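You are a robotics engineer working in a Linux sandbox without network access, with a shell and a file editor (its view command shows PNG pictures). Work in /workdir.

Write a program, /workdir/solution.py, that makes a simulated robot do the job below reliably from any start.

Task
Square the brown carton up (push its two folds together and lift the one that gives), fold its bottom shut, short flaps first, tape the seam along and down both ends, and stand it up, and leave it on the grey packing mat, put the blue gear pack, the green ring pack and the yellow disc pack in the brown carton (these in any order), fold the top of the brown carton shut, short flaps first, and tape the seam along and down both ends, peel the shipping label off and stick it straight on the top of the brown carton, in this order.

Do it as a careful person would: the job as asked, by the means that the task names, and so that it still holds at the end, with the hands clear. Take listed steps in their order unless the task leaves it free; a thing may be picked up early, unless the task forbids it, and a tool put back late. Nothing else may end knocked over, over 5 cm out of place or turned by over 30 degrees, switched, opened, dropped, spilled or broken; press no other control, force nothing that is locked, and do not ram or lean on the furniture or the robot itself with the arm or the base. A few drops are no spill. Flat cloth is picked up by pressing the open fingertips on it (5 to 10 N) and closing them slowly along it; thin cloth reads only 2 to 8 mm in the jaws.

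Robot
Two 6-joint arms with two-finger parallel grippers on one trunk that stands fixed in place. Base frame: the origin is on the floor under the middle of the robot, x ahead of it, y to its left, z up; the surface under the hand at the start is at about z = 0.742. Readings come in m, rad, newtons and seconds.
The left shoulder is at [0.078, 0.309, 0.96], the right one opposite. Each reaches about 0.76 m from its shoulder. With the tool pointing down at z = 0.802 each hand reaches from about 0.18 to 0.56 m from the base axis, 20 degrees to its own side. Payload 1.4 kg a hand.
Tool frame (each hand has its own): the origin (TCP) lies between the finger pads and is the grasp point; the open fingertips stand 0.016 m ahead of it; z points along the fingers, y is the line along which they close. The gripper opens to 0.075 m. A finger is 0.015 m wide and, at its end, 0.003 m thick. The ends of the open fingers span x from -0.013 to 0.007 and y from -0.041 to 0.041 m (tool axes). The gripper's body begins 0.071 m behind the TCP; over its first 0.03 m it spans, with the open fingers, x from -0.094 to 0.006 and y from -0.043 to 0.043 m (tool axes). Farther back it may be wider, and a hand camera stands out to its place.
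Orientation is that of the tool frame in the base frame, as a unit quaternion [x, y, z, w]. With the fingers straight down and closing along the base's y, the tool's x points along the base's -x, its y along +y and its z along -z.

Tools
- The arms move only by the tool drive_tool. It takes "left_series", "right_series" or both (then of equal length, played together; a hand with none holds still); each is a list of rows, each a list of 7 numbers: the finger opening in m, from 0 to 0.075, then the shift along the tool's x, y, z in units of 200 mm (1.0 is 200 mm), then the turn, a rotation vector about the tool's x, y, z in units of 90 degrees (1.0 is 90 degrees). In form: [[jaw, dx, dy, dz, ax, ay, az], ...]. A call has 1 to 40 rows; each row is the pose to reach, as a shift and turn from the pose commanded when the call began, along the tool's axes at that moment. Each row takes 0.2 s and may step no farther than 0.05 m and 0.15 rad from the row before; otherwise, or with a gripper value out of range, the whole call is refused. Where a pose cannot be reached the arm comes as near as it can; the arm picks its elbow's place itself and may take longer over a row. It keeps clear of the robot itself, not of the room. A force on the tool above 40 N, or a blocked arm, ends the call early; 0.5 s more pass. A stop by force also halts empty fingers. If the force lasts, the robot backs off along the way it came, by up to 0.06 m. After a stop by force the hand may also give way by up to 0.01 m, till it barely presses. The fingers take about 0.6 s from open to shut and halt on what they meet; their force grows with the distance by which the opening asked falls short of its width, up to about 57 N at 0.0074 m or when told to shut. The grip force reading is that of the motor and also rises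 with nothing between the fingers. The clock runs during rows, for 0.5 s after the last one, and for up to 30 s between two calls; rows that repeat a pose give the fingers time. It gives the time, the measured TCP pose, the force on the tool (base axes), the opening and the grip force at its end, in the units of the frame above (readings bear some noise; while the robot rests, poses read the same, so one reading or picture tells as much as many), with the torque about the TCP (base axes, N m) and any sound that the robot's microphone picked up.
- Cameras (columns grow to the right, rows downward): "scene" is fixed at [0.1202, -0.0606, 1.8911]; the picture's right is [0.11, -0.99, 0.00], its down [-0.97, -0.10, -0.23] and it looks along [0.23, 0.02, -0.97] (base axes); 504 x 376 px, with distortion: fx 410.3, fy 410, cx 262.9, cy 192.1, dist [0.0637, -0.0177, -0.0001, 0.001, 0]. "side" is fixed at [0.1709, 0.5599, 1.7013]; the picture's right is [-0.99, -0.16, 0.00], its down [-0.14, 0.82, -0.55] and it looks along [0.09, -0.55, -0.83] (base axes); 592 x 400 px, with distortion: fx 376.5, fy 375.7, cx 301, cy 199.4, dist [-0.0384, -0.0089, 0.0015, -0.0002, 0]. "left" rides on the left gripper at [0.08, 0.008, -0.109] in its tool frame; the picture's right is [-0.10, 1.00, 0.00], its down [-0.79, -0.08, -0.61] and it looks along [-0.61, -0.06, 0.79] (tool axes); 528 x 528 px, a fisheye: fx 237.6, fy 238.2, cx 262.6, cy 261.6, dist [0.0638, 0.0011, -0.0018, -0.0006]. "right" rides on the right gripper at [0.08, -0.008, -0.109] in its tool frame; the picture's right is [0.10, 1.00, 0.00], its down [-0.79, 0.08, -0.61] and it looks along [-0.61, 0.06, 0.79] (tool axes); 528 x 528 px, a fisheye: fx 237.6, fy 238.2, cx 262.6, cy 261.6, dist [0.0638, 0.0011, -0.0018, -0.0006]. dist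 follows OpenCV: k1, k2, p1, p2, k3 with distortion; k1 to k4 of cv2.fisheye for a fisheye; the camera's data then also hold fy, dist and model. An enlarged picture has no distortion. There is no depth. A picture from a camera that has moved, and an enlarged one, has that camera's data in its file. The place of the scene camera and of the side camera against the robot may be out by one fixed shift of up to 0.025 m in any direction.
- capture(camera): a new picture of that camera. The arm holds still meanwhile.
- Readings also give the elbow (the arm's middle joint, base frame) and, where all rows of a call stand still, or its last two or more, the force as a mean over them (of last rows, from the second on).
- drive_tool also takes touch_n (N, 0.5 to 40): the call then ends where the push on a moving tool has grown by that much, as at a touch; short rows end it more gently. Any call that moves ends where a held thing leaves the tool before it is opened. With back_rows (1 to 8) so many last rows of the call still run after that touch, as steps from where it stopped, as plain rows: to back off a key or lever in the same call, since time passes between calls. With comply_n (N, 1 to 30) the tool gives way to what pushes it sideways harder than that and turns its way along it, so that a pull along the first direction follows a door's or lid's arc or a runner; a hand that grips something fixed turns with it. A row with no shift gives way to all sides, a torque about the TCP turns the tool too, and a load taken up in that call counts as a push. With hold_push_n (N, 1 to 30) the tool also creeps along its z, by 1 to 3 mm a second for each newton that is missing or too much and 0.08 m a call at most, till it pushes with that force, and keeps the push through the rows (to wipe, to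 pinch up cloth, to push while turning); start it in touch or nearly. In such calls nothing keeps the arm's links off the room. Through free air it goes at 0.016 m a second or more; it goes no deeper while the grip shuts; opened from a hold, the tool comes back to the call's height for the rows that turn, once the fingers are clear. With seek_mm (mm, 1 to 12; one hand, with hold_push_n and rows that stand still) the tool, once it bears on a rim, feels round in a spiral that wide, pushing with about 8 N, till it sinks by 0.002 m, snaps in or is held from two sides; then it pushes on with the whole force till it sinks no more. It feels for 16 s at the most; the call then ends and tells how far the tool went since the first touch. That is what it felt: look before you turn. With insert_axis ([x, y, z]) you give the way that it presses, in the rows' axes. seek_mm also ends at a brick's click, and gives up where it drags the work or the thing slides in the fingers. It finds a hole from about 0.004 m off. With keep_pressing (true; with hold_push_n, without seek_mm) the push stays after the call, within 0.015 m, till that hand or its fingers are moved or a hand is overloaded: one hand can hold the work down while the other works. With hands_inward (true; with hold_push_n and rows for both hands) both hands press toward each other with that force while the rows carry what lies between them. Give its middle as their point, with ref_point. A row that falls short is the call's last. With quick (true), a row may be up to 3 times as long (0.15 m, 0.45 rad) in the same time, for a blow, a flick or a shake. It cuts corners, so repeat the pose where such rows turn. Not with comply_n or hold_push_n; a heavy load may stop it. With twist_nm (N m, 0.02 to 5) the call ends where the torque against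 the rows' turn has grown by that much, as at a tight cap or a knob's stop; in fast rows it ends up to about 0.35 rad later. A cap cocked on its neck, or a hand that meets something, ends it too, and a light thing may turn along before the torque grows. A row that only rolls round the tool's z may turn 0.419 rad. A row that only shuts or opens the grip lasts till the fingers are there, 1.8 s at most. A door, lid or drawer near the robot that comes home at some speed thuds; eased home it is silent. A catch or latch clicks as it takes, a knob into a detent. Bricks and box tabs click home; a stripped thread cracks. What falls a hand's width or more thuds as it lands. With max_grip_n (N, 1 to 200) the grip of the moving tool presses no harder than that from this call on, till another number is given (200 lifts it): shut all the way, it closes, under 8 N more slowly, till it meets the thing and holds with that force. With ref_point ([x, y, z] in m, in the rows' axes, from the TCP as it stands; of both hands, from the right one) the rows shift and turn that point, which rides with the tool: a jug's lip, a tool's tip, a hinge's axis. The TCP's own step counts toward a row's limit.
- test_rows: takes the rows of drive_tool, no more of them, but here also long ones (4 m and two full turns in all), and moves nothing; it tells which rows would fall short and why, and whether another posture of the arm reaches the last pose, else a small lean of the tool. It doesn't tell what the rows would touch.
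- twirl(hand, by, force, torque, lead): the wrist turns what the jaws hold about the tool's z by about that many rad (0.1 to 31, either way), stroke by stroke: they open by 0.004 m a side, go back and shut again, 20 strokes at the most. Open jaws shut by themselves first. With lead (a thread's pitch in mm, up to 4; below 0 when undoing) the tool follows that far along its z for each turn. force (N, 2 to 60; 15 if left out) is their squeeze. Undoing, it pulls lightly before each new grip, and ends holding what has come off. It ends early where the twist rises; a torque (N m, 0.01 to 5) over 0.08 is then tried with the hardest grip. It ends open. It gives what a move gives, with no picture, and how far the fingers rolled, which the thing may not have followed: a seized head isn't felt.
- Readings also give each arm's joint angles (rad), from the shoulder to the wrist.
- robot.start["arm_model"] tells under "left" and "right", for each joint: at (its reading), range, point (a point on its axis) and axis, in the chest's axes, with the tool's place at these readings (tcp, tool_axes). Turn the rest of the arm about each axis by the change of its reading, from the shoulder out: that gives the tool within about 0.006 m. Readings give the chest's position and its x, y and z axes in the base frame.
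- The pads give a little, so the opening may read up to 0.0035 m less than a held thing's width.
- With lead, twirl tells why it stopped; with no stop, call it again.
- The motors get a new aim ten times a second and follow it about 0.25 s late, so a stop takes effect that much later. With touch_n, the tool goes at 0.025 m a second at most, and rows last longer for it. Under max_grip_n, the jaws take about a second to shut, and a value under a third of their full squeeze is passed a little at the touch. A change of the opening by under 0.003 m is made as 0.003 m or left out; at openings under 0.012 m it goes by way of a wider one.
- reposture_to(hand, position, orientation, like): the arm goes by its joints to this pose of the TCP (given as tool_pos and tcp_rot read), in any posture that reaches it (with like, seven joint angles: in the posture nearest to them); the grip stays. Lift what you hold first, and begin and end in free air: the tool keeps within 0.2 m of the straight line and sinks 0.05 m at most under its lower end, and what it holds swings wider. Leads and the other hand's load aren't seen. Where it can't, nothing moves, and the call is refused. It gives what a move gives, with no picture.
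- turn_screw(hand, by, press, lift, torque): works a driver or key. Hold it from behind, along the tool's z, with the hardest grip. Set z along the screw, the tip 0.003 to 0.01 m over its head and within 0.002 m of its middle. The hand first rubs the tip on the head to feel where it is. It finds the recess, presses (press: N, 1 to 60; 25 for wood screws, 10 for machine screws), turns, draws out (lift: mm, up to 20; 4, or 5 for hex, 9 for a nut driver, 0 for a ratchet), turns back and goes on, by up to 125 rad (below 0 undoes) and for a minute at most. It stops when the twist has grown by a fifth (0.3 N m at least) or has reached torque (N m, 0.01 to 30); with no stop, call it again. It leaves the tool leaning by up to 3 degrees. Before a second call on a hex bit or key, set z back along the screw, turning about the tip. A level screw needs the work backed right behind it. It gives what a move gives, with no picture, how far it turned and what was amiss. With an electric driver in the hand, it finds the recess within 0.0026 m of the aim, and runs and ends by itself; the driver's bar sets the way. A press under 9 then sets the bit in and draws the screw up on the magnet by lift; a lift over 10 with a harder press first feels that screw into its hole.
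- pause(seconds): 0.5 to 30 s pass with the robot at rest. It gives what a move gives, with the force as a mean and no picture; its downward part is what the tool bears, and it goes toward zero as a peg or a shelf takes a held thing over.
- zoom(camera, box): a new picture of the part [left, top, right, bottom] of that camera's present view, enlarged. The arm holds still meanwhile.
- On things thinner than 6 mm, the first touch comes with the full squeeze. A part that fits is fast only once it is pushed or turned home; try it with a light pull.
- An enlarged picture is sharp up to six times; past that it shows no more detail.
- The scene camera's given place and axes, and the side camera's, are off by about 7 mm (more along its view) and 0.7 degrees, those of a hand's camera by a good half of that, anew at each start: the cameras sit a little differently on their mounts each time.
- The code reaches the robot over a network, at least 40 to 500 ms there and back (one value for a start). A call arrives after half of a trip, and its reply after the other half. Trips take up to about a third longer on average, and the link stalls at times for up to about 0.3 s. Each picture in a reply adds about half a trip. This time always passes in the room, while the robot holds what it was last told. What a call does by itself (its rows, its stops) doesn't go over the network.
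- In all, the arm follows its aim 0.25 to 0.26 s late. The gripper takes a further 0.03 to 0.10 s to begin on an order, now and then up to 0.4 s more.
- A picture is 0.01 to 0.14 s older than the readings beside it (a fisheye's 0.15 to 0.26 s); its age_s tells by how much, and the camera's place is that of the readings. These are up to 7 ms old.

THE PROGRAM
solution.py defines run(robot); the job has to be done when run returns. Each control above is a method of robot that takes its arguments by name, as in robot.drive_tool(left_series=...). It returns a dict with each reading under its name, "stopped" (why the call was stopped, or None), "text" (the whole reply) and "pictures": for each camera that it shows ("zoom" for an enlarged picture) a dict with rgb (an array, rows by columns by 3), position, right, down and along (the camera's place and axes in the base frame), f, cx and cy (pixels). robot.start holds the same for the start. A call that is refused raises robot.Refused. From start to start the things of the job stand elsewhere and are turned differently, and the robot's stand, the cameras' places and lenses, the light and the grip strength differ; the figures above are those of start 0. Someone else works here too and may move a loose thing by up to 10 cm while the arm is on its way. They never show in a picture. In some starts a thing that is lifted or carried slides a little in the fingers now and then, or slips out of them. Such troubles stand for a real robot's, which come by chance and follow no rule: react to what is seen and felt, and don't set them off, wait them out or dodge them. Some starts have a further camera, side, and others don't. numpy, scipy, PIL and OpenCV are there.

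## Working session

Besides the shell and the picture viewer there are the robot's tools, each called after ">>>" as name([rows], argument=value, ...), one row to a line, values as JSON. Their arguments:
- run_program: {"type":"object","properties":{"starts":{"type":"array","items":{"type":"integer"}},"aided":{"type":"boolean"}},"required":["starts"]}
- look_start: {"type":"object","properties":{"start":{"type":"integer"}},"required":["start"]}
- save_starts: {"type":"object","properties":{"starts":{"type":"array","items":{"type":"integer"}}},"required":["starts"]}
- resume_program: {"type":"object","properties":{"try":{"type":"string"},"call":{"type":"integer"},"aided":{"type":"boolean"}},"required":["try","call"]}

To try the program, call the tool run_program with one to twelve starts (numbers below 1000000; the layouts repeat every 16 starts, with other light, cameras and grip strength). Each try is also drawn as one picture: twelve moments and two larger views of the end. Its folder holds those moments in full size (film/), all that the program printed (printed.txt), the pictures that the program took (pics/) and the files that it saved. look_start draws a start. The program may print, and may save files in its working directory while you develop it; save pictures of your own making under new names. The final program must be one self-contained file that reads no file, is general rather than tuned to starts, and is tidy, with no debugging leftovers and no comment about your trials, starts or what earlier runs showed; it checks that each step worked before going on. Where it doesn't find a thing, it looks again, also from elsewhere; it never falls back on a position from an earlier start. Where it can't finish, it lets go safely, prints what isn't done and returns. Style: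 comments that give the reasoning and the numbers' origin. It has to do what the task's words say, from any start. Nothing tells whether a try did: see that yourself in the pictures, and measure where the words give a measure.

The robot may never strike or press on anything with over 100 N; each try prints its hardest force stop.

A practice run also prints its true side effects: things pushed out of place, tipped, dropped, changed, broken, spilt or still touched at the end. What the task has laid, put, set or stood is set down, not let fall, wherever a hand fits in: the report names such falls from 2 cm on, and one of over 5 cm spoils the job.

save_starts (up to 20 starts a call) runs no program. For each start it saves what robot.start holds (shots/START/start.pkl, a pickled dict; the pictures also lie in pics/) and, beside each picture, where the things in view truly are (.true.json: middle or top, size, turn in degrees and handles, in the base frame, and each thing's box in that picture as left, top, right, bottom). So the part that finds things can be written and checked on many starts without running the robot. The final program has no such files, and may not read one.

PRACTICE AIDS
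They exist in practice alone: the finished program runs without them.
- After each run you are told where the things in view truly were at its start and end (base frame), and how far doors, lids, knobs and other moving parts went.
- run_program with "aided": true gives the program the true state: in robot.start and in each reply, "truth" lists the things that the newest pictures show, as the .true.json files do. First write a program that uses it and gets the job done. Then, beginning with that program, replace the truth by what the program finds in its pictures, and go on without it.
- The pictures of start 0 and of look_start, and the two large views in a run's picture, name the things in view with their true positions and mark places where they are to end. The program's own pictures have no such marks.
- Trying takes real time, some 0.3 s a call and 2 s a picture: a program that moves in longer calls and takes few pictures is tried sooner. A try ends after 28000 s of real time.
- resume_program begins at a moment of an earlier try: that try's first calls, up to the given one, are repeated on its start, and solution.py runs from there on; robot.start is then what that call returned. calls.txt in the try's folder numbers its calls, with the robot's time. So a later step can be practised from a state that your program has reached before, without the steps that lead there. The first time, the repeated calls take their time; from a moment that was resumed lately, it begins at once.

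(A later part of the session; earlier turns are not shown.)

```bash
cd /workdir && cat prog/p7_tape.py
```

```text
# ---------------------------------------------------------------------------------------------------------
# The tape gun. It is drawn from right to left, with the right hand pointing forward and its camera on the side
# of the roll. The wrist can't take the gun that way as it lies at first, so it is turned on the table before.
# ---------------------------------------------------------------------------------------------------------
HANDLE_WIDTH, HANDLE_OPENING, ROLLER_RADIUS = 0.022, 0.06, 0.012
WORKING_GRIP = holding(vec(-0.045, HANDLE[1], -0.018), attitude(0, 10, 180))        # in the gun's frame


def carrying_grip(tilt):
    return holding(vec(-0.06, HANDLE[1], -0.018), attitude(0, tilt))


def can_take_gun(rig, gun):
    grip = gun.pose @ WORKING_GRIP
    return rig.freedom(rig.right, np.array([grip, hovering(grip)]), HANDLE_OPENING, but=["gun"], beside=FAR_AWAY).min() > 0.4


def move_gun(rig, gun, home, to_home):
    """Carries the gun home, or to a place near its home at which the working grip can be taken."""
    arm = rig.right

    def make(x, y, yaw, tilt):
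        goals = flat_pose(home[0, 3] + x, home[1, 3] + y, heading(home[:3, 0]) + yaw, gun.rest_z)
        grips = carrying_grip(tilt)
        way = np.stack([gun.pose @ grips, goals @ grips, goals @ (grips if to_home else WORKING_GRIP)], 1)
        # The gun itself has to lie clear of the rest, with its roll on the table and off the mat.
        rolls = carry(inverse(rig.mat), carry(goals, ROLL))
        gap = np.min([box_gaps(carry_spheres(goals, gun.spheres), box).min(1) for box in rig.obstacles(["gun", "table"])], 0)
        good = to_home | (gap > 0.03) & (rolls[:, 0] > -0.15) & (rolls[:, 1] < -MAT_HALF[1] - 0.06)
        return only(good, np.concatenate([way, hovering(way)], 1)), goals

    ranges = [(-0.15, -0.02, 0.02), (-0.04, 0, 0.06), (15, 40, 80)]
    ranges = [(-0.012, 0, 0.012), (-0.012, 0, 0.012), (-8, 0, 8)] if to_home else ranges
    way, goal = rig.plan(arm, "move the gun", make, ranges + [(0, 20, 45)], dict.fromkeys(range(6), {}),
                         gap=HANDLE_OPENING, but=["gun"], beside=FAR_AWAY)
    pick_up(rig, arm, gun, way[0], HANDLE_OPENING, HANDLE_WIDTH)
    rig.move({arm: hovering(goal, 0.035) @ inverse(arm.load)}, step=0.015)
    set_down(rig, arm, goal, HANDLE_OPENING)


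def put_gun_down(rig, goal):
    arm = rig.right
    rig.travel(arm, hovering(goal) @ inverse(arm.load))
    see_held(rig, arm)
    set_down(rig, arm, goal, HANDLE_OPENING)


class Taping:
    """The plan to lay one strip: up the right wall, along the seam and down the left wall. Places are those of the
    roller's axis, along the carton and up from its top. The gun's pitch is 0 with its handle level and ahead of
    the roller; the normals are the angles of the taped surface, from 0 at the right wall to 180 at the left one."""
    TAIL = 0.058

    def __init__(self, rig, carton):
        self.rig, self.carton, self.arm = rig, carton, rig.right
        self.top = carton.pose @ pose(Z * (LONG_CREASE + THICK / 2))
        self.lead = np.zeros(3)     # by how much the aim leads the roller
        wall, on = LENGTH / 2 + THICK + ROLLER_RADIUS, ROLLER_RADIUS
        # Stretches of rows: along, up, the shares of the three pitches (first wall, top, last wall), normal, push.
        # The tape takes from 4 N on. The soft arm would shoot off a corner with that, so these are passed lightly.
        self.stretches = {
            "near": [(wall + 0.02, -self.TAIL, 1, 0, 0, 0, 0)],
            "wall": [(wall, up, 1, 0, 0, 0, 5.5) for up in (-self.TAIL, -0.04, -0.022, -0.009)],
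            "corner": [(wall, -0.007, 1, 0, 0, 0, 0.5), (wall - 0.003, on, 0.9, 0.1, 0, 45, 0),
                       (0.102, on + 0.002, 0.8, 0.2, 0, 90, 0)],
            "first": [(a, on, 1 - u, u, 0, 90, 7.5) for a, u in ((0.1, 0.2), (0.085, 0.4), (0.065, 0.65), (0.045, 0.85))],
            "seam": [(a, on, 0, 1, 0, 90, 7) for a in np.linspace(0.02, -0.08, 5)] + [(-0.1, on, 0, 1, 0, 90, 5.5)],
            "off": [(-0.106, on, 0, 1, 0, 90, 0.5), (-wall - 0.016, on, 0, 0.8, 0.2, 90, 0),
                    (-wall - 0.016, 0, 0, 0.3, 0.7, 135, 0), (-wall - 0.012, -0.011, 0, 0, 1, 180, 0)],
            "far": [(-wall, up, 0, 0, 1, 180, 5) for up in np.linspace(-0.011, -self.TAIL, 4)],
            "lift": [(-wall, -self.TAIL, 0, 0, 1, 180, 0), (-wall - 0.006, -self.TAIL - 0.006, 0, 0, 1, 180, 0)],
            # The roll keeps the blade from reaching the tape here. Drawn out by 0.095 m, the tape parts at the tail.
            "part": [(-wall - out, up - self.TAIL, 0, u, 1 - u, 180, 0) for out, up, u in (
                (0.04, 0, 0.2), (0.07, 0.015, 0.6), (0.09, 0.035, 1), (0.1, 0.06, 1), (0.1, 0.09, 1))]}
        rows = np.array([self.stretches[name][-1] for name in ("near", "corner", "first", "seam", "off", "far", "part")])

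        def make(*pitches):
            return self.tools(rows, np.transpose(pitches)), np.transpose(pitches)

        self.keys, self.pitches = rig.plan(self.arm, "draw the tape", make, [(88, 100, 108), (50, 62, 75), (-8, -3, 18)],
                                           dict.fromkeys(range(7), {}), but=["carton"], beside=FAR_AWAY,
                                           touched=carton.posed(front=90, back=90).boxes())

    def tools(self, rows, pitches):
        rows = np.array(rows, float)
        R = turn(Y, pitches @ rows[:, 2:5].T) @ turn(X, 90)
        return self.top @ holding(np.c_[rows[:, 0], 0 * rows[:, 0], rows[:, 1]], R, ROLLER) @ inverse(self.arm.load)

    def spheres(self, *keys):
        return self.arm.spheres(self.arm.joints(self.keys[list(keys)])[0])

    def roll(self, name, tolerance=0.012, until=None):
        """Draws the roller through a stretch, and to within the tolerance of its end. The arm is so soft that its
        push on the surface can be set outright, while along that the lag has to be worked off."""
        rig, arm, rows = self.rig, self.arm, self.stretches[name]
        rig.heard, arm.point = [], carry(arm.load, ROLLER)
        for T, row in zip(self.tools(rows, self.pitches), rows):
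            normal = axes(self.top) @ turn(Y, -row[5]) @ X
            along = np.eye(3) - np.outer(normal, normal) * (row[6] > 0)
            for _ in range(4 if row is rows[-1] else 1):
                rig.move({arm: shifted(T, along @ self.lead)}, {arm: -row[6] * normal}, step=0.008, least=2, rest=1)
                miss = along @ (carry(T, arm.point) - arm.where())
                self.lead = np.clip(along @ self.lead + 0.6 * miss, -0.03, 0.03)
                taped(rig, self, name, T)  #dev
                if norm(miss) < tolerance:
                    break
            if until and rig.hears(until):
                return
            if norm(miss) > 0.045:
                raise Mishap("the gun is caught")

    def plan_hold(self):
        """The open left fingers press a long flap each, near the left end."""
        arm, raised = self.rig.left, FLAP * cosd(min(self.carton.angle("front"), self.carton.angle("back")))

        def make(along, azimuth, tilt):
            R = attitude(azimuth, tilt)
            way = self.top @ holding(np.outer(along, X), R, leading(R, -Z) * (1, 0, 1))
            return np.stack([hovering(way, raised + 0.02), way], 1), leading(R, -Z) * (1, 0, 1)

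        return self.rig.plan(arm, "hold the flaps", make, [(-0.09, -0.06, -0.04), (-20, 0, 35), (20, 35, 56)],
                             {0: {"gap": OPEN}, 1: {"gap": 0.022, "beside": np.vstack(self.spheres(0, 1, 2))}},
                             but=["carton"], beside=self.spheres(0)[0], touched=self.carton.posed(front=90, back=90).boxes())

    def plan_far_hold(self):
        """The left hand reaches over the right one and presses on the top, so that the carton stands the roller."""
        def make(along, across, azimuth, tilt, roll):
            R = attitude(azimuth, tilt, roll)
            way = self.top @ holding(np.c_[along, across, 0 * along], R, leading(R, -Z))
            return np.stack([hovering(way, 0.03), way], 1), leading(R, -Z)

        # The robot keeps the links apart by their commands, and that of the pressing left arm lies 0.02 m lower.
        beside = self.spheres(4, 5)
        beside[:, HAND_SPHERES:ARM_SPHERES] += (0, 0, 0.02, 0)
        return self.rig.plan(self.rig.left, "hold the carton", make,
                             [(-0.08, 0, 0.05), (-0.06, 0.06), (-70, 70), (20, 45, 62), (-120, 120)], {0: {}, 1: {}},
                             gap=0, but=["carton"], beside=np.vstack(beside), touched=self.carton.boxes()[:4])

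    def begin(self):
        rig, carton, (left, right) = self.rig, self.carton, self.rig.arms
        hold, left.point = self.plan_hold()
        rig.travel(right, self.keys[0])
        rig.travel(left, hold[0], OPEN)
        rig.move({left: hovering(hold[1], 0.01)}, {left: left.bearable(-10 * Z)}, step=0.008)
        left.jaw = 0.022
        rig.move({left: hold[1]}, {left: left.bearable(-15 * Z)}, least=4, rest=2)
        carton.form = carton.posed(front=90, back=90).form
        watch(rig, left)  #dev
        see_held(rig, right)
        self.roll("near", 0.004)
        self.roll("wall")
        self.roll("corner", 0.004)
        self.roll("first")
        rig.move({left: [hold[1], hovering(hold[1], 0.015), hovering(hold[1], 0.02) @ pose(-0.03 * Z)]},
                 {left: np.zeros((3, 3))}, least=2)
        rig.park(left)

    def finish(self):
        rig, left = self.rig, self.rig.left
        self.roll("seam", 0.007)
        self.roll("off", 0.005)
        hold, left.point = self.plan_far_hold()
        rig.travel(left, hold[0], 0)
        rig.move({left: hold[1]}, step=0.01)
        rig.move({left: hold[1]}, {left: left.bearable(-11 * Z)}, least=3, rest=1)
        self.roll("far", 0.008)
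        self.roll("lift")
        rig.move({left: hold[::-1]}, {left: np.zeros((2, 3))}, least=2)
        rig.park(left)
        self.roll("part", until="snap")
```

```bash
cd /workdir && cat prog/p0_geometry.py prog/p1_arm.py
```

```text
"""Squares, tapes, fills, shuts and labels a carton with two soft arms.

The arms' readings are off by some degrees, so the outline of the packing mat serves as a calibration target:
each hand picture refines a model of where that hand truly is. All places below are in the base frame as
that model sees it, in metres; angles are in degrees unless they are joint angles. Each step of the job looks,
acts, looks again and is repeated if the carton is not as it should be.
"""
import contextlib
import copy
import functools
import itertools
import math

import cv2
import numpy as np
from scipy import ndimage
from scipy.spatial.transform import Rotation


class Mishap(Exception):
    """A step went wrong in a way that a new look and another attempt may mend."""


def first_of(attempt, options):
    """What the attempt gives for the first of the options with which it doesn't fail."""
    for option in options[:-1]:
        try:
            return attempt(option)
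        except Mishap:
            continue
    return attempt(options[-1])


# ---------------------------------------------------------------------------------------------------------
# Geometry. Poses are 4 x 4 matrices; most helpers also take stacks of them.
# ---------------------------------------------------------------------------------------------------------
X, Y, Z = np.eye(3)


def vec(*values):
    return np.array(values, float)


def norm(v):
    return np.linalg.norm(v, axis=-1)


def unit(v):
    return v / (norm(v)[..., None] + 1e-12)


def sind(angle):
    return np.sin(np.radians(angle))


def cosd(angle):
    return np.cos(np.radians(angle))


def wrap(angle, period=360):
    return (angle + period / 2) % period - period / 2


def heading(v):
    return np.degrees(np.arctan2(v[..., 1], v[..., 0]))


def spin(axis, radians):
    """Turn about a unit axis (Rodrigues' formula), for one angle or an array of them."""
    k = np.array([[0, -axis[2], axis[1]], [axis[2], 0, -axis[0]], [-axis[1], axis[0], 0]])
    a = np.asarray(radians, float)[..., None, None]
    return np.eye(3) + np.sin(a) * k + (1 - np.cos(a)) * (k @ k)


def turn(axis, degrees):
    return spin(axis, np.radians(degrees))


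def from_rotvec(v):
    v = np.asarray(v, float)
    return Rotation.from_rotvec(v.reshape(-1, 3)).as_matrix().reshape(v.shape + (3,))


def to_rotvec(R):
    return Rotation.from_matrix(R.reshape(-1, 3, 3)).as_rotvec().reshape(R.shape[:-1])


def pose(p, R=np.eye(3)):
    p = np.asarray(p, float)
    T = np.zeros(np.broadcast_shapes(p.shape[:-1], R.shape[:-2]) + (4, 4))
    T[..., :3, :3], T[..., :3, 3], T[..., 3, 3] = R, p, 1
    return T


def place(T):
    return T[..., :3, 3]


def axes(T):
    return T[..., :3, :3]


def inverse(T):
    R = np.swapaxes(axes(T), -1, -2)
    return pose(-(R @ place(T)[..., None])[..., 0], R)


def carry(T, points):
    """Points given in the frame T, in the outer frame. A stack of frames gives a stack of results."""
    points = np.asarray(points, float)
    if points.ndim == 1:
        return axes(T) @ points + place(T)
    return points @ np.swapaxes(axes(T), -1, -2) + place(T)[..., None, :]


def shifted(T, by):
    return pose(place(T) + by, axes(T))


def nudged(T, twist):
    """T shifted by twist[:3] and turned about its own origin by the rotation vector twist[3:]."""
    return pose(place(T) + twist[..., :3], from_rotvec(twist[..., 3:]) @ axes(T))


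def twist_between(A, B):
    return np.concatenate([place(B) - place(A), to_rotvec(axes(B) @ np.swapaxes(axes(A), -1, -2))], -1)


def blend(A, B, share):
    return nudged(A, twist_between(A, B) * share)


def flat_pose(x, y, yaw, z):
    return pose(np.stack(np.broadcast_arrays(x, y, z), -1), turn(Z, yaw))


def slope(function, x, step=1e-5):
    """Derivative of a function of a vector, with the vector's index last."""
    here = function(x)
    return np.stack([(function(x + step * d) - here) / step for d in np.eye(len(x))], -1)


# ---------------------------------------------------------------------------------------------------------
# The arms: kinematics, shape and softness
# ---------------------------------------------------------------------------------------------------------
MIRROR = {"left": -1, "right": 1}
# Link sizes and joint ranges are those of robot.start["arm_model"], without its idle third joint.
ARM_BASE = {"left": vec(0.06, 0.3, 0.96), "right": vec(0.06, -0.3, 0.96)}
UPPER_ARM, FOREARM, WRIST_DROP = vec(0, 0, 0.264), vec(0.245, 0, 0.06), 0.074
SHOULDER_OUT, WRIST_TO_TCP = 0.02, vec(0.044, 0, 0.1663)
JOINT_LOW = vec(-2.583, -1.536, 0.035, -1.536, 0.035, -2.059)
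JOINT_HIGH = vec(3.019, 2.059, 3.054, 1.536, 3.107, 2.059)
DOWN = np.diag([-1.0, 1.0, -1.0])
OPEN = 0.075
TIP = vec(0, 0, 0.016)

# Identified from the lag of the joint readings behind their commands: stiffness (N m/rad), the dead band
# that friction leaves (rad), and how that band widens with the joint's load (rad/N m).
STIFFNESS = vec(80, 80, 80, 10, 10, 10)
DEAD_BAND = vec(0.0068, 0.009, 0.003, 0.020, 0.0185, 0.015)
DEAD_BAND_PER_LOAD = vec(0, 0.002, 0.0033, 0.004, 0, 0)
DROOP = vec(0, 0.0003, 0.0008, 0, 0, 0)
# Identified from hand pictures of the mat: play (rad) and give (rad/N m) between motor and link.
PLAY = np.radians([0.17, 0.09, 0.04, 0.07, 0.16, 0.15])
GIVE = np.radians([0.05, 0.05, 0.03, 0.45, 0.65, 0.7])
# What differs from one day to the next, and by about how much: six joint offsets, the shift and turn of the
# arm's base, and the shift and turn of the camera on its mount.
ERROR_MEAN = np.r_[np.zeros(9), 0, np.radians(-0.9), 0, np.zeros(6)]
ERROR_SD = np.r_[np.radians([0.5, 0.6, 0.6, 3, 2.5, 2.5]), 0.025, 0.025, 0.008, np.radians([0.25, 0.5, 1.5]),
                 np.full(3, 0.0045), np.radians([0.5] * 3)]


def attitude(azimuth, tilt, roll=0):
    """Tool axes: from straight down the fingers tilt toward the azimuth. At roll 0 the camera is below."""
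    return turn(Z, azimuth) @ turn(Y, -np.asarray(tilt)) @ turn(Z, roll) @ DOWN


def holding(p, R, point=TIP):
    """The tool pose with axes R that brings the tool's point to p."""
    return pose(p - (R @ np.asarray(point)[..., None])[..., 0], R)


def chain(name, q):
    """Tool pose, and each joint's axis and a point on it."""
    s, q = MIRROR[name], np.asarray(q)
    yaw = spin(Z, s * q[..., 0])
    forearm = yaw @ spin(Y, q[..., 1] + q[..., 2] - math.pi / 2)
    wrist = forearm @ spin(Y, q[..., 3] - math.pi / 2)
    R = wrist @ spin(X, -s * (q[..., 4] - math.pi / 2)) @ spin(Z, -s * q[..., 5]) @ DOWN
    shoulder = ARM_BASE[name] + yaw[..., 0] * SHOULDER_OUT
    elbow = shoulder + yaw @ spin(Y, q[..., 1]) @ UPPER_ARM
    upper_wrist = elbow + forearm @ FOREARM
    lower_wrist = upper_wrist - wrist[..., 2] * WRIST_DROP
    across = yaw[..., 1]
    joint_axes = np.stack([s * yaw[..., 2], across, across, across, -s * wrist[..., 0], s * R[..., 2]], -2)
    pivots = np.stack([0 * shoulder + ARM_BASE[name], shoulder, elbow, upper_wrist, lower_wrist, lower_wrist], -2)
    return pose(lower_wrist + R @ WRIST_TO_TCP, R), joint_axes, pivots


def solve(name, T):
    """Elbow-up joint angles for a tool pose, and how far the arm is from being stretched out (about rad)."""
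    s = MIRROR[name]
    w = place(T) - axes(T) @ WRIST_TO_TCP - ARM_BASE[name]
    yaw = np.arctan2(w[..., 1], w[..., 0])
    M = spin(Z, -yaw) @ axes(T) @ DOWN
    pitch = np.arctan2(M[..., 0, 2], M[..., 2, 2])
    out = norm(w[..., :2]) - SHOULDER_OUT + WRIST_DROP * np.sin(pitch)
    up = w[..., 2] + WRIST_DROP * np.cos(pitch)
    a, b, c = norm(UPPER_ARM), norm(FOREARM), np.hypot(out, up)
    bend = np.arccos(np.clip((c * c - a * a - b * b) / (2 * a * b), -1, 1))
    shoulder = np.arctan2(out, up) - np.arctan2(b * np.sin(bend), a + b * np.cos(bend))
    elbow = bend + math.atan2(FOREARM[2], FOREARM[0])
    q = [s * yaw, shoulder, elbow, wrap(pitch - shoulder - elbow + math.pi, 2 * math.pi),
         math.pi / 2 + s * np.arcsin(np.clip(M[..., 1, 2], -1, 1)), -s * np.arctan2(M[..., 1, 0], M[..., 1, 1])]
    return np.stack(q, -1), (a + b - c) * 10


def beads(start, end, count, radius):
    """A row of spheres (x, y, z, radius)."""
    return np.c_[np.linspace(start, end, count), np.full(count, radius)]


def camera_place(name):
    return vec(0.08, -MIRROR[name] * 0.008, -0.109)


def hand_spheres(name, gap):
    """The hand in its tool frame, measured in pictures: two tapering fingers, their carriages, the rail, the
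    motor and the camera on its stalk."""
    finger = np.vstack([beads((0.005, 0.002, 0.006), (0.007, 0.002, -0.05), 5, 0.002),
                        beads((-0.015, 0.002, 0.004), (-0.09, 0.002, -0.05), 6, 0.002),
                        beads((0.004, 0.006, 0.003), (0.006, 0.033, -0.05), 5, 0.002),
                        beads((-0.015, 0.006, 0.003), (-0.06, 0.033, -0.05), 5, 0.002),
                        beads((0.004, 0.002, 0.014), (-0.006, 0.002, 0.014), 2, 0.002),
                        beads((0, 0.026, -0.062), (-0.092, 0.026, -0.062), 5, 0.012)]) + vec(0, gap / 2, 0, 0)
    rail = [beads((-0.002, y, -0.08), (-0.086, y, -0.08), 4, 0.012) for y in (-0.033, 0, 0.033)]
    return np.vstack([finger, finger * vec(1, -1, 1, 1), *rail,
                      beads((-0.044, 0, -0.115), (-0.044, 0, -0.175), 3, 0.033),
                      beads((0, 0, -0.12), (0.06, 0, -0.115), 4, 0.009), np.r_[camera_place(name), 0.018]])


HAND_SPHERES = len(hand_spheres("left", 0))
ARM_SPHERES = HAND_SPHERES + 13     # with those of the links; those of a load follow


def leading(R, direction):
    """The corner of the shut fingertips that lies foremost in a direction, in the tool's frame."""
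    corners = np.array([(x, y, TIP[2]) for x in (-0.008, 0.005) for y in (-0.003, 0.003)])
    return corners[np.argmax((np.asarray(direction)[..., None, :] @ R @ corners.T)[..., 0, :], -1)]


def gripping(R, direction):
    """Whether the shut fingertips hold on card when they press that way. They do with their outer side, and
    slide with their end or their narrow edges."""
    return np.abs(R[..., 1] @ direction) > 0.68


def rise_of(R, points):
    """How far points of the tool lie above the lowest corner of its shut fingertips."""
    return (R @ (points - leading(R, -Z))[..., None])[..., 2, 0]


def carry_spheres(T, spheres):
    centres = carry(T, spheres[:, :3])
    return np.concatenate([centres, np.broadcast_to(spheres[:, 3:], centres.shape[:-1] + (1,))], -1)


class Arm:
    """One arm: what it reads, what it was told, and the model that links both to where the hand truly is."""

    def __init__(self, name):
        self.name = name
        self.error, self.error_cov = ERROR_MEAN, np.diag(ERROR_SD ** 2)
        self.reading = self.q = self.gap = self.force = None
        self.command = None                     # the pose that the robot was last told, as it reads poses
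        self.aim = None                         # the true pose that was meant by it
        self.in_step = False                    # False after a stop, when the command is only roughly known
        self.idle = False                       # True while it only stands where its last task has left it
        self.jaw = OPEN
        self.tints = []                         # the colour cast of its camera, picture by picture
        self.lean = np.zeros(6)                 # -1..1: on which side of its dead band each joint trails
        self.push, self.point = np.zeros(3), TIP    # the force that the tool is to exert, and where
        self.held, self.load = None, np.eye(4)      # the thing that it carries, and its pose in the tool's frame

    @property
    def weight(self):
        return 9.81 * self.held.mass if self.held else 0

    def base(self, error=None):
        error = self.error if error is None else error
        return nudged(pose(ARM_BASE[self.name]), error[6:12]) @ pose(-ARM_BASE[self.name])

    def set_error(self, error):
        """With a new model, the standing command means another pose."""
        meant = self.joints(self.aim)[0] - self.error[:6]
        self.error, self.aim = error, self.pose_at(meant, error)

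    def torques(self, q, push):
        """Joint torques from the arm's own weight (link masses estimated), and from the load and the push."""
        T, joint_axes, pivots = chain(self.name, q)

        def of(point, force, joints=6):
            return (np.cross(point - pivots, force) * joint_axes).sum(1) * (np.arange(6) < joints)

        links = [((pivots[j] + pivots[j + 1]) / 2, mass, j + 1) for j, mass in ((1, 1.2), (2, 0.9), (3, 0.45))]
        links += [(pivots[4], 0.35, 5), (carry(T, (-0.035, 0, -0.1)), 0.75, 6)]
        own = sum(of(centre, -9.81 * mass * Z, joints) for centre, mass, joints in links)
        return own, of(place(T @ self.load), -self.weight * Z) + of(carry(T, self.point), -push)

    def link_angles(self):
        """The links' angles by the readings, but for the joint offsets."""
        return self.q - PLAY * self.lean + GIVE * sum(self.torques(self.q, self.push))

    def pose_at(self, link_angles, error):
        return self.base(error) @ chain(self.name, link_angles + error[:6])[0]

    @property
    def pose(self):
        return self.pose_at(self.link_angles(), self.error)

    def where(self):
        return carry(self.pose, self.point)

    def lag(self):
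        return carry(self.aim, self.point) - self.where()

    def joints(self, T):
        """True joint angles for true tool poses, and the room (rad) that is left to the nearest limit."""
        q, slack = solve(self.name, inverse(self.base()) @ T)
        read = q - self.error[:6]
        return q, np.minimum(np.minimum(read - JOINT_LOW, JOINT_HIGH - read).min(-1), slack)

    def tool(self, q):
        return self.base() @ chain(self.name, q)[0]

    def spheres(self, q, gap=None):
        """The arm, the hand and its load as spheres, for true joint angles."""
        T, joint_axes, pivots = chain(self.name, q)
        shoulder, elbow, upper, lower = (pivots[..., j, :] for j in (1, 2, 3, 4))
        out = -MIRROR[self.name] * joint_axes[..., 4, :]
        along = unit(upper - elbow)
        raised = elbow + 0.058 * unit(np.cross(along, joint_axes[..., 1, :])) + 0.014 * along
        # Round the elbow, the radii are those by which the robot keeps its arms apart (probed with test_rows).
        rows = [(lower + out * 0.04, lower + out * 0.075, (0.034, 0.034)), (upper, upper + out * 0.06, (0.036, 0.036)),
                (raised, upper, (0.04, 0.064, 0.042, 0.038, 0.038, 0.038)),
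                ((shoulder + elbow) / 2, elbow, (0.046, 0.051, 0.059))]
        links = np.stack([np.concatenate([a + (b - a) * k / (len(radii) - 1), 0 * a[..., :1] + radius], -1)
                          for a, b, radii in rows for k, radius in enumerate(radii)], -2)
        hand = carry_spheres(T, hand_spheres(self.name, self.jaw if gap is None else gap))
        load = [carry_spheres(T @ self.load, self.held.spheres)] if self.held else []
        spheres = np.concatenate([hand, links, *load], -2)
        spheres[..., :3] = spheres[..., :3] @ axes(self.base()).T + place(self.base())
        return spheres

    def body(self):
        return self.spheres(self.joints(self.aim)[0])

    def bearable(self, push, most=20):
        """The push, cut down to `most` N and to what turns the command 0.3 rad off the soft arm's pose. Not far
        beyond that, the robot takes the arm for blocked."""
        q = self.joints(self.aim)[0]
        pushes = np.outer(np.linspace(1, 0.3, 15), push * min(1, most / (norm(push) + 1e-9)))
        return next((push for push in pushes if norm(self.torques(q, push)[1] / STIFFNESS @ chain(self.name, q)[1]) < 0.3),
                    pushes[-1])

    def command_for(self, q, push, before):
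        """The command that brings the links to q with the tool exerting `push`: it leads the joints by their
        dead band, on the side toward which they go, and by their load over their stiffness."""
        self.lean = np.clip(self.lean + (q - before) / 0.002, -1, 1)
        own, load = self.torques(q, push)
        motor = q - self.error[:6] + PLAY * self.lean - GIVE * (own + load)
        band = DEAD_BAND + DEAD_BAND_PER_LOAD * np.abs(own + load)
        told = np.clip(motor + band * self.lean - DROOP * own - load / STIFFNESS, JOINT_LOW + 0.01, JOINT_HIGH - 0.01)
        told[2] = max(told[2], 0.3)     # short of the stretched arm, which the robot calls out of reach
        return chain(self.name, told)[0]


# ---------------------------------------------------------------------------------------------------------
# Keeping clear. Obstacles are boxes (pose, half sizes), by name.
# ---------------------------------------------------------------------------------------------------------
def box_gaps(spheres, box):
    frame, half = box
    outside = np.abs((spheres[..., :3] - place(frame)) @ axes(frame)) - half
    return norm(np.maximum(outside, 0)) + np.minimum(outside.max(-1), 0) - spheres[..., 3]


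def sphere_gap(spheres, others):
    """Least gap between each set of spheres of a stack and one other set."""
    a, b = spheres[..., :3], others[:, :3]
    squares = (a * a).sum(-1)[..., None] + (b * b).sum(-1) - 2 * a @ b.T
    return (np.sqrt(np.maximum(squares, 0)) - spheres[..., 3:] - others[:, 3]).min((-1, -2))


def gaps(spheres, boxes, other_arm):
    """Least gap to each box and, last, to the other arm."""
    return np.stack([box_gaps(spheres, box).min(-1) for box in boxes] + [sphere_gap(spheres, other_arm)], -1)


def plan_path(arm, goal, boxes, other_arm, margin):
    """A joint path to `goal` by two trees that grow toward each other (RRT-connect), then cut short. It
    keeps the margin from everything that its two ends keep it from."""
    start = arm.joints(arm.aim)[0]
    rng = np.random.default_rng(0)
    weight = vec(0.5, 0.45, 0.35, 0.25, 0.2, 0.12)      # about how far the hand moves per rad of each joint
    at_ends = gaps(arm.spheres(np.array([start, goal])), boxes, other_arm)

    def free(a, b):
        q = np.linspace(a, b, int(norm((b - a) * weight) / 0.012) + 2)
        # Near an end that lies closer to something, the margin shrinks to what that end has.
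        eased = [gap - 0.003 + 0.15 * norm((q - end) * weight)[:, None] for gap, end in zip(at_ends, (start, goal))]
        return (gaps(arm.spheres(q), boxes, other_arm) >= np.minimum(margin, np.minimum(*eased))).all()

    def branch(tree, node):
        return branch(tree, node[1]) + [node[0]] if node else []

    if free(start, goal):
        return [start, goal]
    low = np.maximum(np.minimum(start, goal) - 0.7, JOINT_LOW + arm.error[:6] + vec(0, 0, 0.4, 0.1, 0.1, 0.1))
    high = np.minimum(np.maximum(start, goal) + 0.7, JOINT_HIGH + arm.error[:6] - 0.1)
    trees = [[(start, None)], [(goal, None)]]
    for count in range(3000):
        tree, facing = trees[count % 2], trees[1 - count % 2]
        target = rng.uniform(low, high)
        near = min(tree, key=lambda node: norm((node[0] - target) * weight))
        new = near[0] + (target - near[0]) * min(1, rng.uniform(0.03, 0.25) / norm((target - near[0]) * weight))
        if free(near[0], new):
            tree.append((new, near))
            meet = min(facing, key=lambda node: norm((node[0] - new) * weight))
            if free(new, meet[0]):
                path = (branch(tree, tree[-1]) + branch(facing, meet)[::-1])[::1 - 2 * (count % 2)]
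                break
    else:
        raise Mishap(f"the {arm.name} hand finds no free way")
    for _ in range(25):
        i, j = np.sort(rng.integers(0, len(path) - 1, 2))
        a, b = (path[k] + (path[k + 1] - path[k]) * rng.random() for k in (i, j))
        if i < j and free(a, b):
            path = path[:i + 1] + [a, b] + path[j + 1:]
    return path
```

```bash
cd /workdir && cat prog/p2_drive.py prog/pz_dev.py
```

```text
# ---------------------------------------------------------------------------------------------------------
# Driving the arms
# ---------------------------------------------------------------------------------------------------------
FAR_AWAY = np.array([[9.0, 0, 0, 0]])       # stands for the other arm where that will have made room
SOFTNESS = 110                              # N/m; a little less than the least stiffness measured at the tool


def only(good, ways):
    """Puts the ways that aren't good out of reach, so that no plan takes them."""
    return shifted(ways, ~good[:, None, None] * Z * 9)


class Rig:
    """Both arms and the room round them."""

    def __init__(self, robot):
        self.robot = robot
        self.left, self.right = self.arms = Arm("left"), Arm("right")
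        self.heard, self.mat, self.rng = [], None, np.random.default_rng(0)
        self.things = []                        # those that rest on the table and have been found
        # The robot's own crossbar and mast, measured in pictures; the rest is added as it is seen.
        self.boxes = {"crossbar": (pose((0.025, 0, 0.828)), vec(0.14, 0.43, 0.034)),
                      "mast": (pose((-0.06, 0, 1.2)), vec(0.045, 0.045, 0.4)),
                      "table": (pose((0.7, 0, MAT_Z - 0.1)), vec(0.6, 1.2, 0.1))}
        self.read(robot.start)
        self.lose_step(self.arms)

    def other(self, arm):
        return self.right if arm is self.left else self.left

    def read(self, reply):
        for arm in self.arms:
            if arm.name + "_tool_pos" in reply:
                arm.reading = pose(reply[arm.name + "_tool_pos"],
                                   Rotation.from_quat(reply[arm.name + "_tcp_rot"]).as_matrix())
                arm.q = solve(arm.name, arm.reading)[0]     # finer than the rounded joint readings
                arm.gap, arm.force = reply[arm.name + "_finger_gap"], vec(*reply[arm.name + "_ft_force"])
        self.heard += [line for line in reply.get("text", "").splitlines() if line.startswith("heard")]
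        return reply

    def hears(self, sound):
        return any(sound in line for line in self.heard)

    def lose_step(self, arms):
        """After a stop the robot commands about the pose where the hand stands."""
        for arm in arms:
            arm.push, arm.lean, arm.in_step = np.zeros(3), np.zeros(6), False
            arm.command, arm.aim = arm.reading, arm.pose

    def regain_step(self, arm):
        """Rows are relative to the last command; naming a pose outright makes that known exactly again."""
        T = arm.reading
        try:
            self.read(self.robot.reposture_to(hand=arm.name, position=place(T).tolist(),
                                              orientation=Rotation.from_matrix(axes(T)).as_quat().tolist()))
        except self.robot.Refused:
            return
        arm.command, arm.aim, arm.in_step = T, arm.pose, True

    def move(self, ways, pushes=None, step=0.03, rest=0, least=1, **options):
        """Leads each arm of `ways` through its true poses, with equally many for both. `pushes` are the forces
        that the tools exert there (or, given once, at the end). A row covers `step` at most, each stretch has
        `least` rows or more, and `rest` more rows stand still at the end."""
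        ways = {arm: list(np.reshape(way, (-1, 4, 4))) for arm, way in ways.items()}
        count = max(map(len, ways.values()))
        forces, commands = {}, {arm: [] for arm in ways}
        for arm in ways:
            push = np.asarray((pushes or {}).get(arm, arm.push), float)
            forces[arm] = push if push.ndim == 2 else np.linspace(arm.push, push, count + 1)[1:]
        for i in range(count):
            twists = [twist_between(arm.aim, way[i]) for arm, way in ways.items()]
            rows = max(least, *(math.ceil(max(norm(t[:3]) / step, norm(t[3:]) / 0.12) - 1e-6) for t in twists))
            for arm, way in ways.items():
                before = arm.joints(arm.aim)[0]
                for share in np.arange(1, rows + 1) / rows:
                    q = arm.joints(blend(arm.aim, way[i], share))[0]
                    commands[arm].append(arm.command_for(q, arm.push + (forces[arm][i] - arm.push) * share, before))
                    before = q
                arm.aim, arm.push = way[i], forces[arm][i]
        self.send(commands, rest, options)

    def send(self, commands, rest, options):
        """Cuts the commands into rows that the robot takes (0.05 m, 0.15 rad, 40 a call) and plays them."""
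        rows = {arm: [arm.command] for arm in commands}
        for poses in zip(*commands.values()):
            twists = [twist_between(rows[arm][-1], T) for arm, T in zip(commands, poses)]
            count = max(1, *(math.ceil(max(norm(t[:3]) / 0.048, norm(t[3:]) / 0.145)) for t in twists))
            for arm, twist in zip(commands, twists):
                rows[arm] += [nudged(rows[arm][-1], twist * k / count) for k in range(1, count + 1)]
        rows = {arm: poses[1:] + poses[-1:] * rest for arm, poses in rows.items()}
        for first in range(0, max(map(len, rows.values())), 40):
            series = {}
            for arm, poses in rows.items():
                steps = inverse(arm.command) @ np.array(poses[first:first + 40])
                series[arm.name + "_series"] = np.c_[np.full(len(steps), arm.jaw), place(steps) / 0.2,
                                                     to_rotvec(axes(steps)) / (math.pi / 2)].tolist()
                arm.command = poses[first:first + 40][-1]
            try:
                reply = self.read(self.robot.drive_tool(**series, **options))
            except self.robot.Refused as refusal:
                self.lose_step(rows)
                raise Mishap(f"a move was refused ({refusal})")
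            if reply["stopped"] or "out of reach" in reply["text"]:
                self.lose_step(rows if "out of reach" in reply["text"] else self.arms)
                raise Mishap(f"a move was cut short ({reply['stopped'] or 'out of reach'})")

    def follow(self, arm, way, pushes, tolerance, friction):
        """Leads a pressing tool through a way, and yields the number of each pose that it has reached. The pushes
        are the least that it takes: where the tool falls behind, it pushes harder that way, and keeps that up till
        it has caught up. It ends early where even 16 N leave it far behind. So that the work doesn't slide, it
        bears down hard enough for the given `friction` under that."""
        more = np.zeros(3)
        for k, (T, push) in enumerate(zip(way, pushes)):
            for _ in range(7):
                wanted = push + more
                wanted[2] = min(wanted[2], -norm(wanted[:2]) / friction) if friction < 1 else wanted[2]
                self.move({arm: T}, {arm: arm.bearable(wanted, 16)}, step=0.007, least=2)
                lag, ahead = arm.lag(), max(-arm.lag() @ unit(push), 0)
                more = (arm.push - push + lag * min(1.5 * SOFTNESS, 2.5 / norm(lag))) * (ahead < 1.5 * tolerance)
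                more -= min(more @ unit(push), 0) * unit(push)
                behind = norm(lag + ahead * unit(push))
                if behind < tolerance:
                    break
            traced(self, [arm, self.other(arm)], k)  #dev
            if behind > 3.5 * tolerance:
                return
            yield k

    def shift(self, arm, by, push=None, **options):
        self.move({arm: shifted(arm.aim, by)}, None if push is None else {arm: push}, **options)

    def set_jaw(self, arm, opening, **options):
        arm.jaw = opening
        self.move({arm: arm.aim}, rest=3, **options)

    def obstacles(self, but=()):
        """The boxes to keep clear of, without those of the things and fixtures named in `but`."""
        return ([box for name, box in self.boxes.items() if name not in but]
                + [box for thing in self.things if thing.name not in but for box in thing.boxes()])

    def freedom(self, arm, tools, gap=None, touched=(), but=(), beside=None, tip=0.02):
        """How well the arm can take each of a stack of tool poses: 1 is amply, under 0 not at all. Ample are
        0.2 rad from a joint's limit, 0.04 m from the other arm (which may be given as the spheres `beside`), and
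        0.02 m from the room, less toward the fingertips. Their last `tip` and the load may touch the table
        and the boxes `touched`."""
        q, room = arm.joints(tools)
        free, able = room / 0.2, room > 0
        spheres = arm.spheres(q[able], gap)
        behind = ((carry(tools[able], TIP)[:, None] - spheres[..., :3]) * tools[able][:, None, :3, 2]).sum(-1)
        behind[:, HAND_SPHERES:] = 1
        ample = np.clip(0.2 * behind, 0.005, 0.02)
        shares = [box_gaps(spheres, box) / ample for box in self.obstacles([*but, "table"])]
        behind[:, ARM_SPHERES:] = -1
        shares += [np.where(behind < tip, 1, box_gaps(spheres, box) / ample)
                   for box in [*touched, self.boxes["table"]]]
        apart = sphere_gap(spheres, self.other(arm).body() if beside is None else beside)
        free[able] = np.min([free[able], np.min(shares, (0, 2)), (apart - 0.01) / 0.03], 0)
        return np.minimum(free, 1)

    def plan(self, arm, what, make, ranges, checks, enough=0.1, **scene):
        """Searches for a good way to do something. `make` turns columns of values from the `ranges` (least, best,
        most; without a best one, all are as good) into a stack of ways, each a few tool poses, and further stacks.
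        `checks` names the poses to check, with those arguments of `freedom` in which they differ from `scene`.
        Gives the best way and what belongs to it, if its freedom is `enough`."""
        low, best, high = np.transpose([r if len(r) == 3 else (r[0], np.mean(r), r[1]) for r in ranges])
        wished = np.array([len(r) == 3 for r in ranges])
        shares = self.rng.uniform(-1, 1, (600, len(best))) * np.linspace(0, 1, 600)[:, None] ** (0.4 * wished)

        def merit():
            return np.where(free > 0, np.sqrt(np.abs(free)), 2 * free) - (shares ** 2 * wished).sum(1) / 8

        for spread in (0.3, 0.25, 0.2, 0.15, 0.1, 0.1, 0.05):
            values = best + shares * np.where(shares < 0, best - low, high - best)
            made = make(*values.T)
            ways = made[0][:, list(checks)]
            q, room = arm.joints(ways)
            steps = twist_between(ways[:, :-1], ways[:, 1:])
            jumps = np.abs(np.diff(q, axis=1)).max(-1) - 6 * norm(steps[..., :3]) - 1.5 * norm(steps[..., 3:])
            free = np.minimum(np.minimum(room.min(1), 0.5 - jumps.max(1, initial=0)) / 0.2, 1)
            # Reach is quick to check and bounds the merit, so only promising ways are checked against the room.
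            checked = np.zeros(len(ways), bool)
            while checked.sum() < 240 and not checked[np.argsort(-merit())[:8]].all():
                some = np.argsort(np.where(checked, np.inf, -merit()))[:40]
                checked[some] = True
                for k, special in enumerate(checks.values()):
                    free[some] = np.minimum(free[some], self.freedom(arm, ways[some, k], **{**scene, **special}))
            top = np.argsort(np.where(checked, -merit(), np.inf))[:8]
            if free[top[0]] > (0.9 if spread > 0.2 else 0.5) and merit()[top[0]] > 0.75 - (0.3 - spread) * 4:
                break
            more = shares[self.rng.choice(top, 200)] + self.rng.normal(0, spread, (200, len(best)))
            shares = np.vstack([shares[top], np.clip(more, -1, 1)])
        explain(self, arm, what, ways[top[0]], free[top[0]], values[top[0]], checks, scene)  #dev
        if free[top[0]] < enough:
            raise Mishap(f"the {arm.name} hand has no room to {what}")
        return [column[top[0]] for column in made]

    def park(self, arm, jaw=None):
        """Out to its own side, clear of the other arm's work."""
        s = MIRROR[arm.name]
        self.travel(arm, pose((0.27, -s * 0.47, 1.03), attitude(-s * 30, 15)), jaw)

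    def travel(self, arm, goal, jaw=None, but=(), margin=0.02):
        """Takes the hand to a pose by a free way. `but` names what it need not keep clear of."""
        if not arm.in_step:
            self.regain_step(arm)
        q, room = arm.joints(goal)
        if room < 0:
            raise Mishap(f"the {arm.name} hand can't reach a pose")
        arm.idle, other = False, self.other(arm)
        if other.idle and sphere_gap(arm.spheres(np.linspace(arm.joints(arm.aim)[0], q, 8)), other.body()).min() < 0.03:
            self.park(other)
        jaw = arm.jaw if jaw is None else jaw
        arm.jaw = max(arm.jaw, jaw)     # planned with the wider of the two openings
        path = plan_path(arm, q, self.obstacles(but), other.body(), margin)
        arm.jaw, way = jaw, []
        for a, b in zip(path, path[1:]):
            way += list(arm.tool(np.linspace(a, b, int(np.abs(b - a).max() / 0.1) + 2)[1:]))
        self.move({arm: way}, {arm: np.zeros(3)}, step=0.04, rest=1)

    def settle(self, arm, T, tolerance=0.001, **options):
        """Goes to a pose in free air and works off what the joints' friction leaves over."""
        self.move({arm: T}, rest=1, **options)
        for _ in range(3):
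            miss = carry(T, arm.point) - arm.where()
            if np.abs(miss).max() < tolerance:
                break
            self.shift(arm, 0.7 * miss, rest=1)




# ---- development only
import sys, pickle, glob, os, time as _time
np.set_printoptions(precision=4, suppress=True, linewidth=200)
LEVEL = 1; SPY = [None]; STOP = [99]
import builtins
def to_file():
    """everything printed goes to log.txt; troubles are also printed"""
    def p(*a, **k):
        with open('log.txt', 'a') as h: builtins.print(*a, file=h)
        if str(a[0]).startswith(('Trouble', 'Not done', 'The job', 'END')): builtins.print(SPY[0].n, str(a[0])[:150].replace('Trouble with the step ', ''), *a[1:])
    globals()['print'] = p
def note(*a, level=1):
    if level <= LEVEL: print(*a)
class Spy:
    """wraps the robot: keeps truth, prints odd lines"""
    def __init__(s, robot, n=0):
        s.r = robot; s.fake = 0; s.truth = {}; s.start = robot.start; s.Refused = robot.Refused; s.n = n; s.last = robot.start; s.note(robot.start); s.t0 = _time.time(); SPY[0] = s
    def note(s, r):
        for t in r.get('truth') or []: s.truth[t['name']] = t
        if 'time' in r: s.last = r
    def __getattr__(s, k):
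        f = getattr(s.r, k)
        def g(**kw):
            s.n += 1; r = f(**kw); s.note(r)
            extra = [l[:150] for l in r['text'].split('\n') if l and not l.startswith(('time', 'left_', 'right_', 'chest', 'left joints', 'right joints', 'stops so far', 'heard: rip'))]
            if extra and k == 'drive_tool': print('   >>', s.n, extra)
            return r
        return g
def pack_view(v): return dict(lens=v.lens, frame=v.frame, white=v.white, shown=np.packbits(v.shown), fit=v.fit)
def unpack_view(d):
    v = View(d['lens'], d['frame']); v.white = d['white']; v.shown = np.unpackbits(d['shown'])[:v.shown.size].reshape(v.shown.shape); v.fit = d['fit']; return v
def fmt(v, k=1e3, n=0): return '[' + ' '.join('%.*f' % (n, x * k) for x in np.ravel(v)) + ']'
class _P(pickle.Pickler):
    def persistent_id(s, o):
        if isinstance(o, Spy): return ('spy',)
        if isinstance(o, type) and globals().get(o.__name__) is o and o.__name__ in ('Rig', 'Arm', 'Thing', 'Carton', 'Job', 'View'): return ('cls', o.__name__)
class _U(pickle.Unpickler):
    def persistent_load(s, p): return SPY[0] if p[0] == 'spy' else globals()[p[1]]
def dump(o, f):
    with open(f, 'wb') as h: _P(h).dump(o)
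def undump(f):
    with open(f, 'rb') as h: return _U(h).load()
def mark(job, name):
    s = SPY[0]; note('== %s at call %d, t %.0f, real %.0f' % (name, s.n, s.last['time'], _time.time() - s.t0)); sys.stdout.flush()
    if not getattr(s, 'fake', 0): dump((job, s.truth), 'state_%d.pkl' % s.n)
def resume(robot, f):
    s = Spy(robot, int(f.split('_')[-1][:-4])); job, t = undump('/workdir/runs/' + f); s.truth = {**t, **s.truth}; upgrade(job); return job
def to_model(rig): return rig.mat @ pose(-vec(*SPY[0].truth['grey packing mat']['top']))
def angles():
    T = SPY[0].truth; return ' '.join(''.join(w[0] for w in k.split()[2:]) + '=%.0f' % t['now'] for k, t in sorted(T.items(), key=lambda kt: kt[0].split()[::-1]) if k.startswith('brown carton') and 'now' in t)
def peek(rig, what, cam='scene'):
    if LEVEL < 2 or getattr(SPY[0], 'fake', 0): return
    rig.read(rig.robot.capture(camera=cam)); t = SPY[0].truth.get('brown carton')
    if t: print('   peek', what, t['centre'], t['yaw'], t['tilt'], angles())
def report(rig, thing, views, before):
    s = SPY[0]
    if getattr(s, 'fake', 0): return
    dump(dict(views=[pack_view(v) for v in views], thing=thing, before=before, truth=s.truth, mat=rig.mat), 'look_%d.pkl' % s.n)
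    note('  saw', s.n, thing.name, '%.2f' % thing.share, fmt(place(thing.pose)), 'yaw %.1f' % heading(thing.pose[:3, 0]), fmt(thing.form, 1), 'moved', fmt(place(thing.pose) - place(before[0])), fmt(np.degrees(twist_between(before[0], thing.pose)[3:]), 1, 1))
    t = s.truth.get('brown carton')
    if t and thing.name == 'carton':
        F = thing.pose @ thing.layout(thing.form); p = carry(to_model(rig), vec(*t['centre'])); d = place(F[[0, 2]]) - p; k = norm(d).argmin()
        note('      err', fmt(d[k], n=1), '%.1f' % wrap(thing.yaw - heading(rig.mat[:3, 0]) - t['yaw'], 180), angles())
def true_pose(rig, name, k='centre'):
    t = SPY[0].truth[name]; return to_model(rig) @ pose(vec(*t[k]), turn(Z, t['yaw']))
def watch(rig, *arms, level=2):
    """pictures that don't teach the model, and how each arm stands against its aim"""
    if LEVEL < level or SPY[0].fake: return
    for a in arms: rig.read(rig.robot.capture(camera=a.name))
    print('   watch', SPY[0].n, *(a.name[0] + fmt(a.where() - carry(a.aim, a.point)) + fmt(a.force, 1) for a in arms), angles())
FREE = []
def explain(rig, arm, what, way, free, values, checks, scene):
    FREE.append((free, arm.name[0] + '.' + what))
    if not (LEVEL >= 3 or LEVEL >= 1 and free < 0.3): return
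    o = []
    for T, (k, special) in zip(way, checks.items()):
        s = {**scene, **special}; f = rig.freedom(arm, T[None], **s)[0]; q, room = arm.joints(T); sp = arm.spheres(q, s.get('gap')); but = s.get('but', ())
        if f > free + .1 or f > .9: continue
        d = {n: box_gaps(sp, b) for n, b in rig.boxes.items() if n not in but and n != 'table'}
        d.update({t.name.split()[0] + str(j): box_gaps(sp, b) for t in rig.things if t.name not in but for j, b in enumerate(t.boxes())})
        behind = (carry(T, TIP) - sp[:, :3]) @ T[:3, 2]; behind[HAND_SPHERES:] = 1
        d.update({'T%d' % j: np.where(behind < s.get('tip', .02), 1, box_gaps(sp, b)) for j, b in enumerate([*s.get('touched', ()), rig.boxes['table']])})
        am = np.clip(.2 * behind, .005, .02); n = min(d, key=lambda n: (d[n] / am).min()); i = (d[n] / am).argmin()
        other = s.get('beside'); ap = sphere_gap(sp, rig.other(arm).body() if other is None else other)
        m = np.r_[q - arm.error[:6] - JOINT_LOW, JOINT_HIGH - q + arm.error[:6]]; j = 'reach' if m.min() > room + 1e-6 else 'j%d%s' % (m.argmin() % 6 + 1, '-+'[m.argmin() // 6])
        o.append('%d:%s' % (k, j if abs(room / .2 - f) < 1e-6 else 'arm%.0f#%d' % (ap * 1e3, np.argmin([sphere_gap(x[None], rig.other(arm).body() if other is None else other) for x in sp])) if abs((ap - .01) / .03 - f) < 1e-6 else '%s#%d=%.0f' % (n, i, d[n][i] * 1e3)))
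    print('   plan %s %s %.2f' % (arm.name[0], what, free), '[' + ' '.join('%.0f' % (v * 1e3 if abs(v) < .3 else v) for v in values) + ']', *o)
def zoom(rig, arm, p, size):
    if SPY[0].fake: return
    v = take_view(rig, arm); px = v.project(p); d = norm(p - place(v.frame)); h = min(max(v.lens['f'] * size / d / 2, 30), 200); px = np.clip(px, h, 527 - h)
    rig.robot.zoom(camera=arm.name, box=[int(px[0] - h), int(px[1] - h), int(px[0] + h), int(px[1] + h)]); return v
TRACE = [0]
def brief(rig):
    t = SPY[0].truth.get('brown carton'); return '%s %.0f t%.0f ' % (fmt(t['centre']), t['yaw'], t['tilt']) + ' '.join(a for a in angles().split() if a[1] in TRACE[1:] or a[1] == 'w' and a[0] == 'r')
def traced(rig, arms, k):
    if not TRACE[0] or SPY[0].fake: return
    if k % TRACE[0] == 0: rig.read(rig.robot.capture(camera='scene'))
    print('    t', SPY[0].n, k, *(a.name[0] + fmt(-a.lag()) + 'F' + fmt(a.push, 1) for a in arms), brief(rig) if k % TRACE[0] == 0 else '')

def upgrade(rig):
    """states saved by earlier versions"""
    rig = getattr(rig, 'rig', rig)
    for a in rig.arms:
        if not hasattr(a, 'idle'): a.idle = False
        if not hasattr(a, 'held'): a.held, a.load = None, np.eye(4)
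    for t in rig.things:
        n = new_gun() if t.name == 'gun' else new_pack(t.name.split()[0]) if 'pack' in t.name else new_feeder() if t.name == 'feeder' else Carton()
        for k in ('mass', 'spheres'): setattr(t, k, getattr(n, k))
def taped(rig, t, name, T):
    if not TRACE[0] or SPY[0].fake: return
    a = t.arm; TRACE.append(0); k = TRACE.count(0)
    if k % TRACE[0] == 0: rig.read(rig.robot.capture(camera='scene'))
    print('   ', SPY[0].n, name, fmt(carry(inverse(t.top), carry(T, a.point))[::2]), fmt((a.where() - carry(T, a.point)) @ axes(t.top)), fmt(t.lead @ axes(t.top)), 'rip' * any('rip' in l for l in rig.heard), brief(rig) if k % TRACE[0] == 0 else '')
def swung(rig, n=1):
    if not TRACE[0] or SPY[0].fake: return
    for k in range(n):
        r = rig.read(rig.robot.capture(camera='scene')); t = SPY[0].truth['brown carton']; print('   swing %.1f' % r['time'], fmt(t['centre']), t['yaw'], t['tilt'], *(a.name[0] + fmt(-a.lag()) for a in rig.arms))
def pick(robot, table):
    """resumes from the state whose time is nearest: {time: (file, function)}"""
    f, g = table[min(table, key=lambda t: abs(t - robot.start['time']))]; job = resume(robot, f); g(job, job.rig); print('cpu %.0f real %.0f' % (_time.process_time(), _time.time() - SPY[0].t0))
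def shot(rig, cam='scene'):
    if not SPY[0].fake: rig.read(rig.robot.capture(camera=cam))
    return brief(rig)
def lags(rig): return ' '.join(a.name[0] + fmt(-a.lag()) + 'F' + fmt(a.force, 1) for a in rig.arms)
def spy_moves(rig, cam='scene', only_push=False):
    """prints every move"""
    old = Rig.move
    def move(self, ways, pushes=None, *a, **k):
        old(self, ways, pushes, *a, **k)
        if not only_push or any(norm(a.push) > 0 for a in self.arms): print('    m', SPY[0].n, *(a.name[0] + fmt(a.where()) + fmt(-a.lag()) + 'F' + fmt(a.push, 1) for a in ways), shot(self, cam) if cam else '')
    Rig.move = move
```

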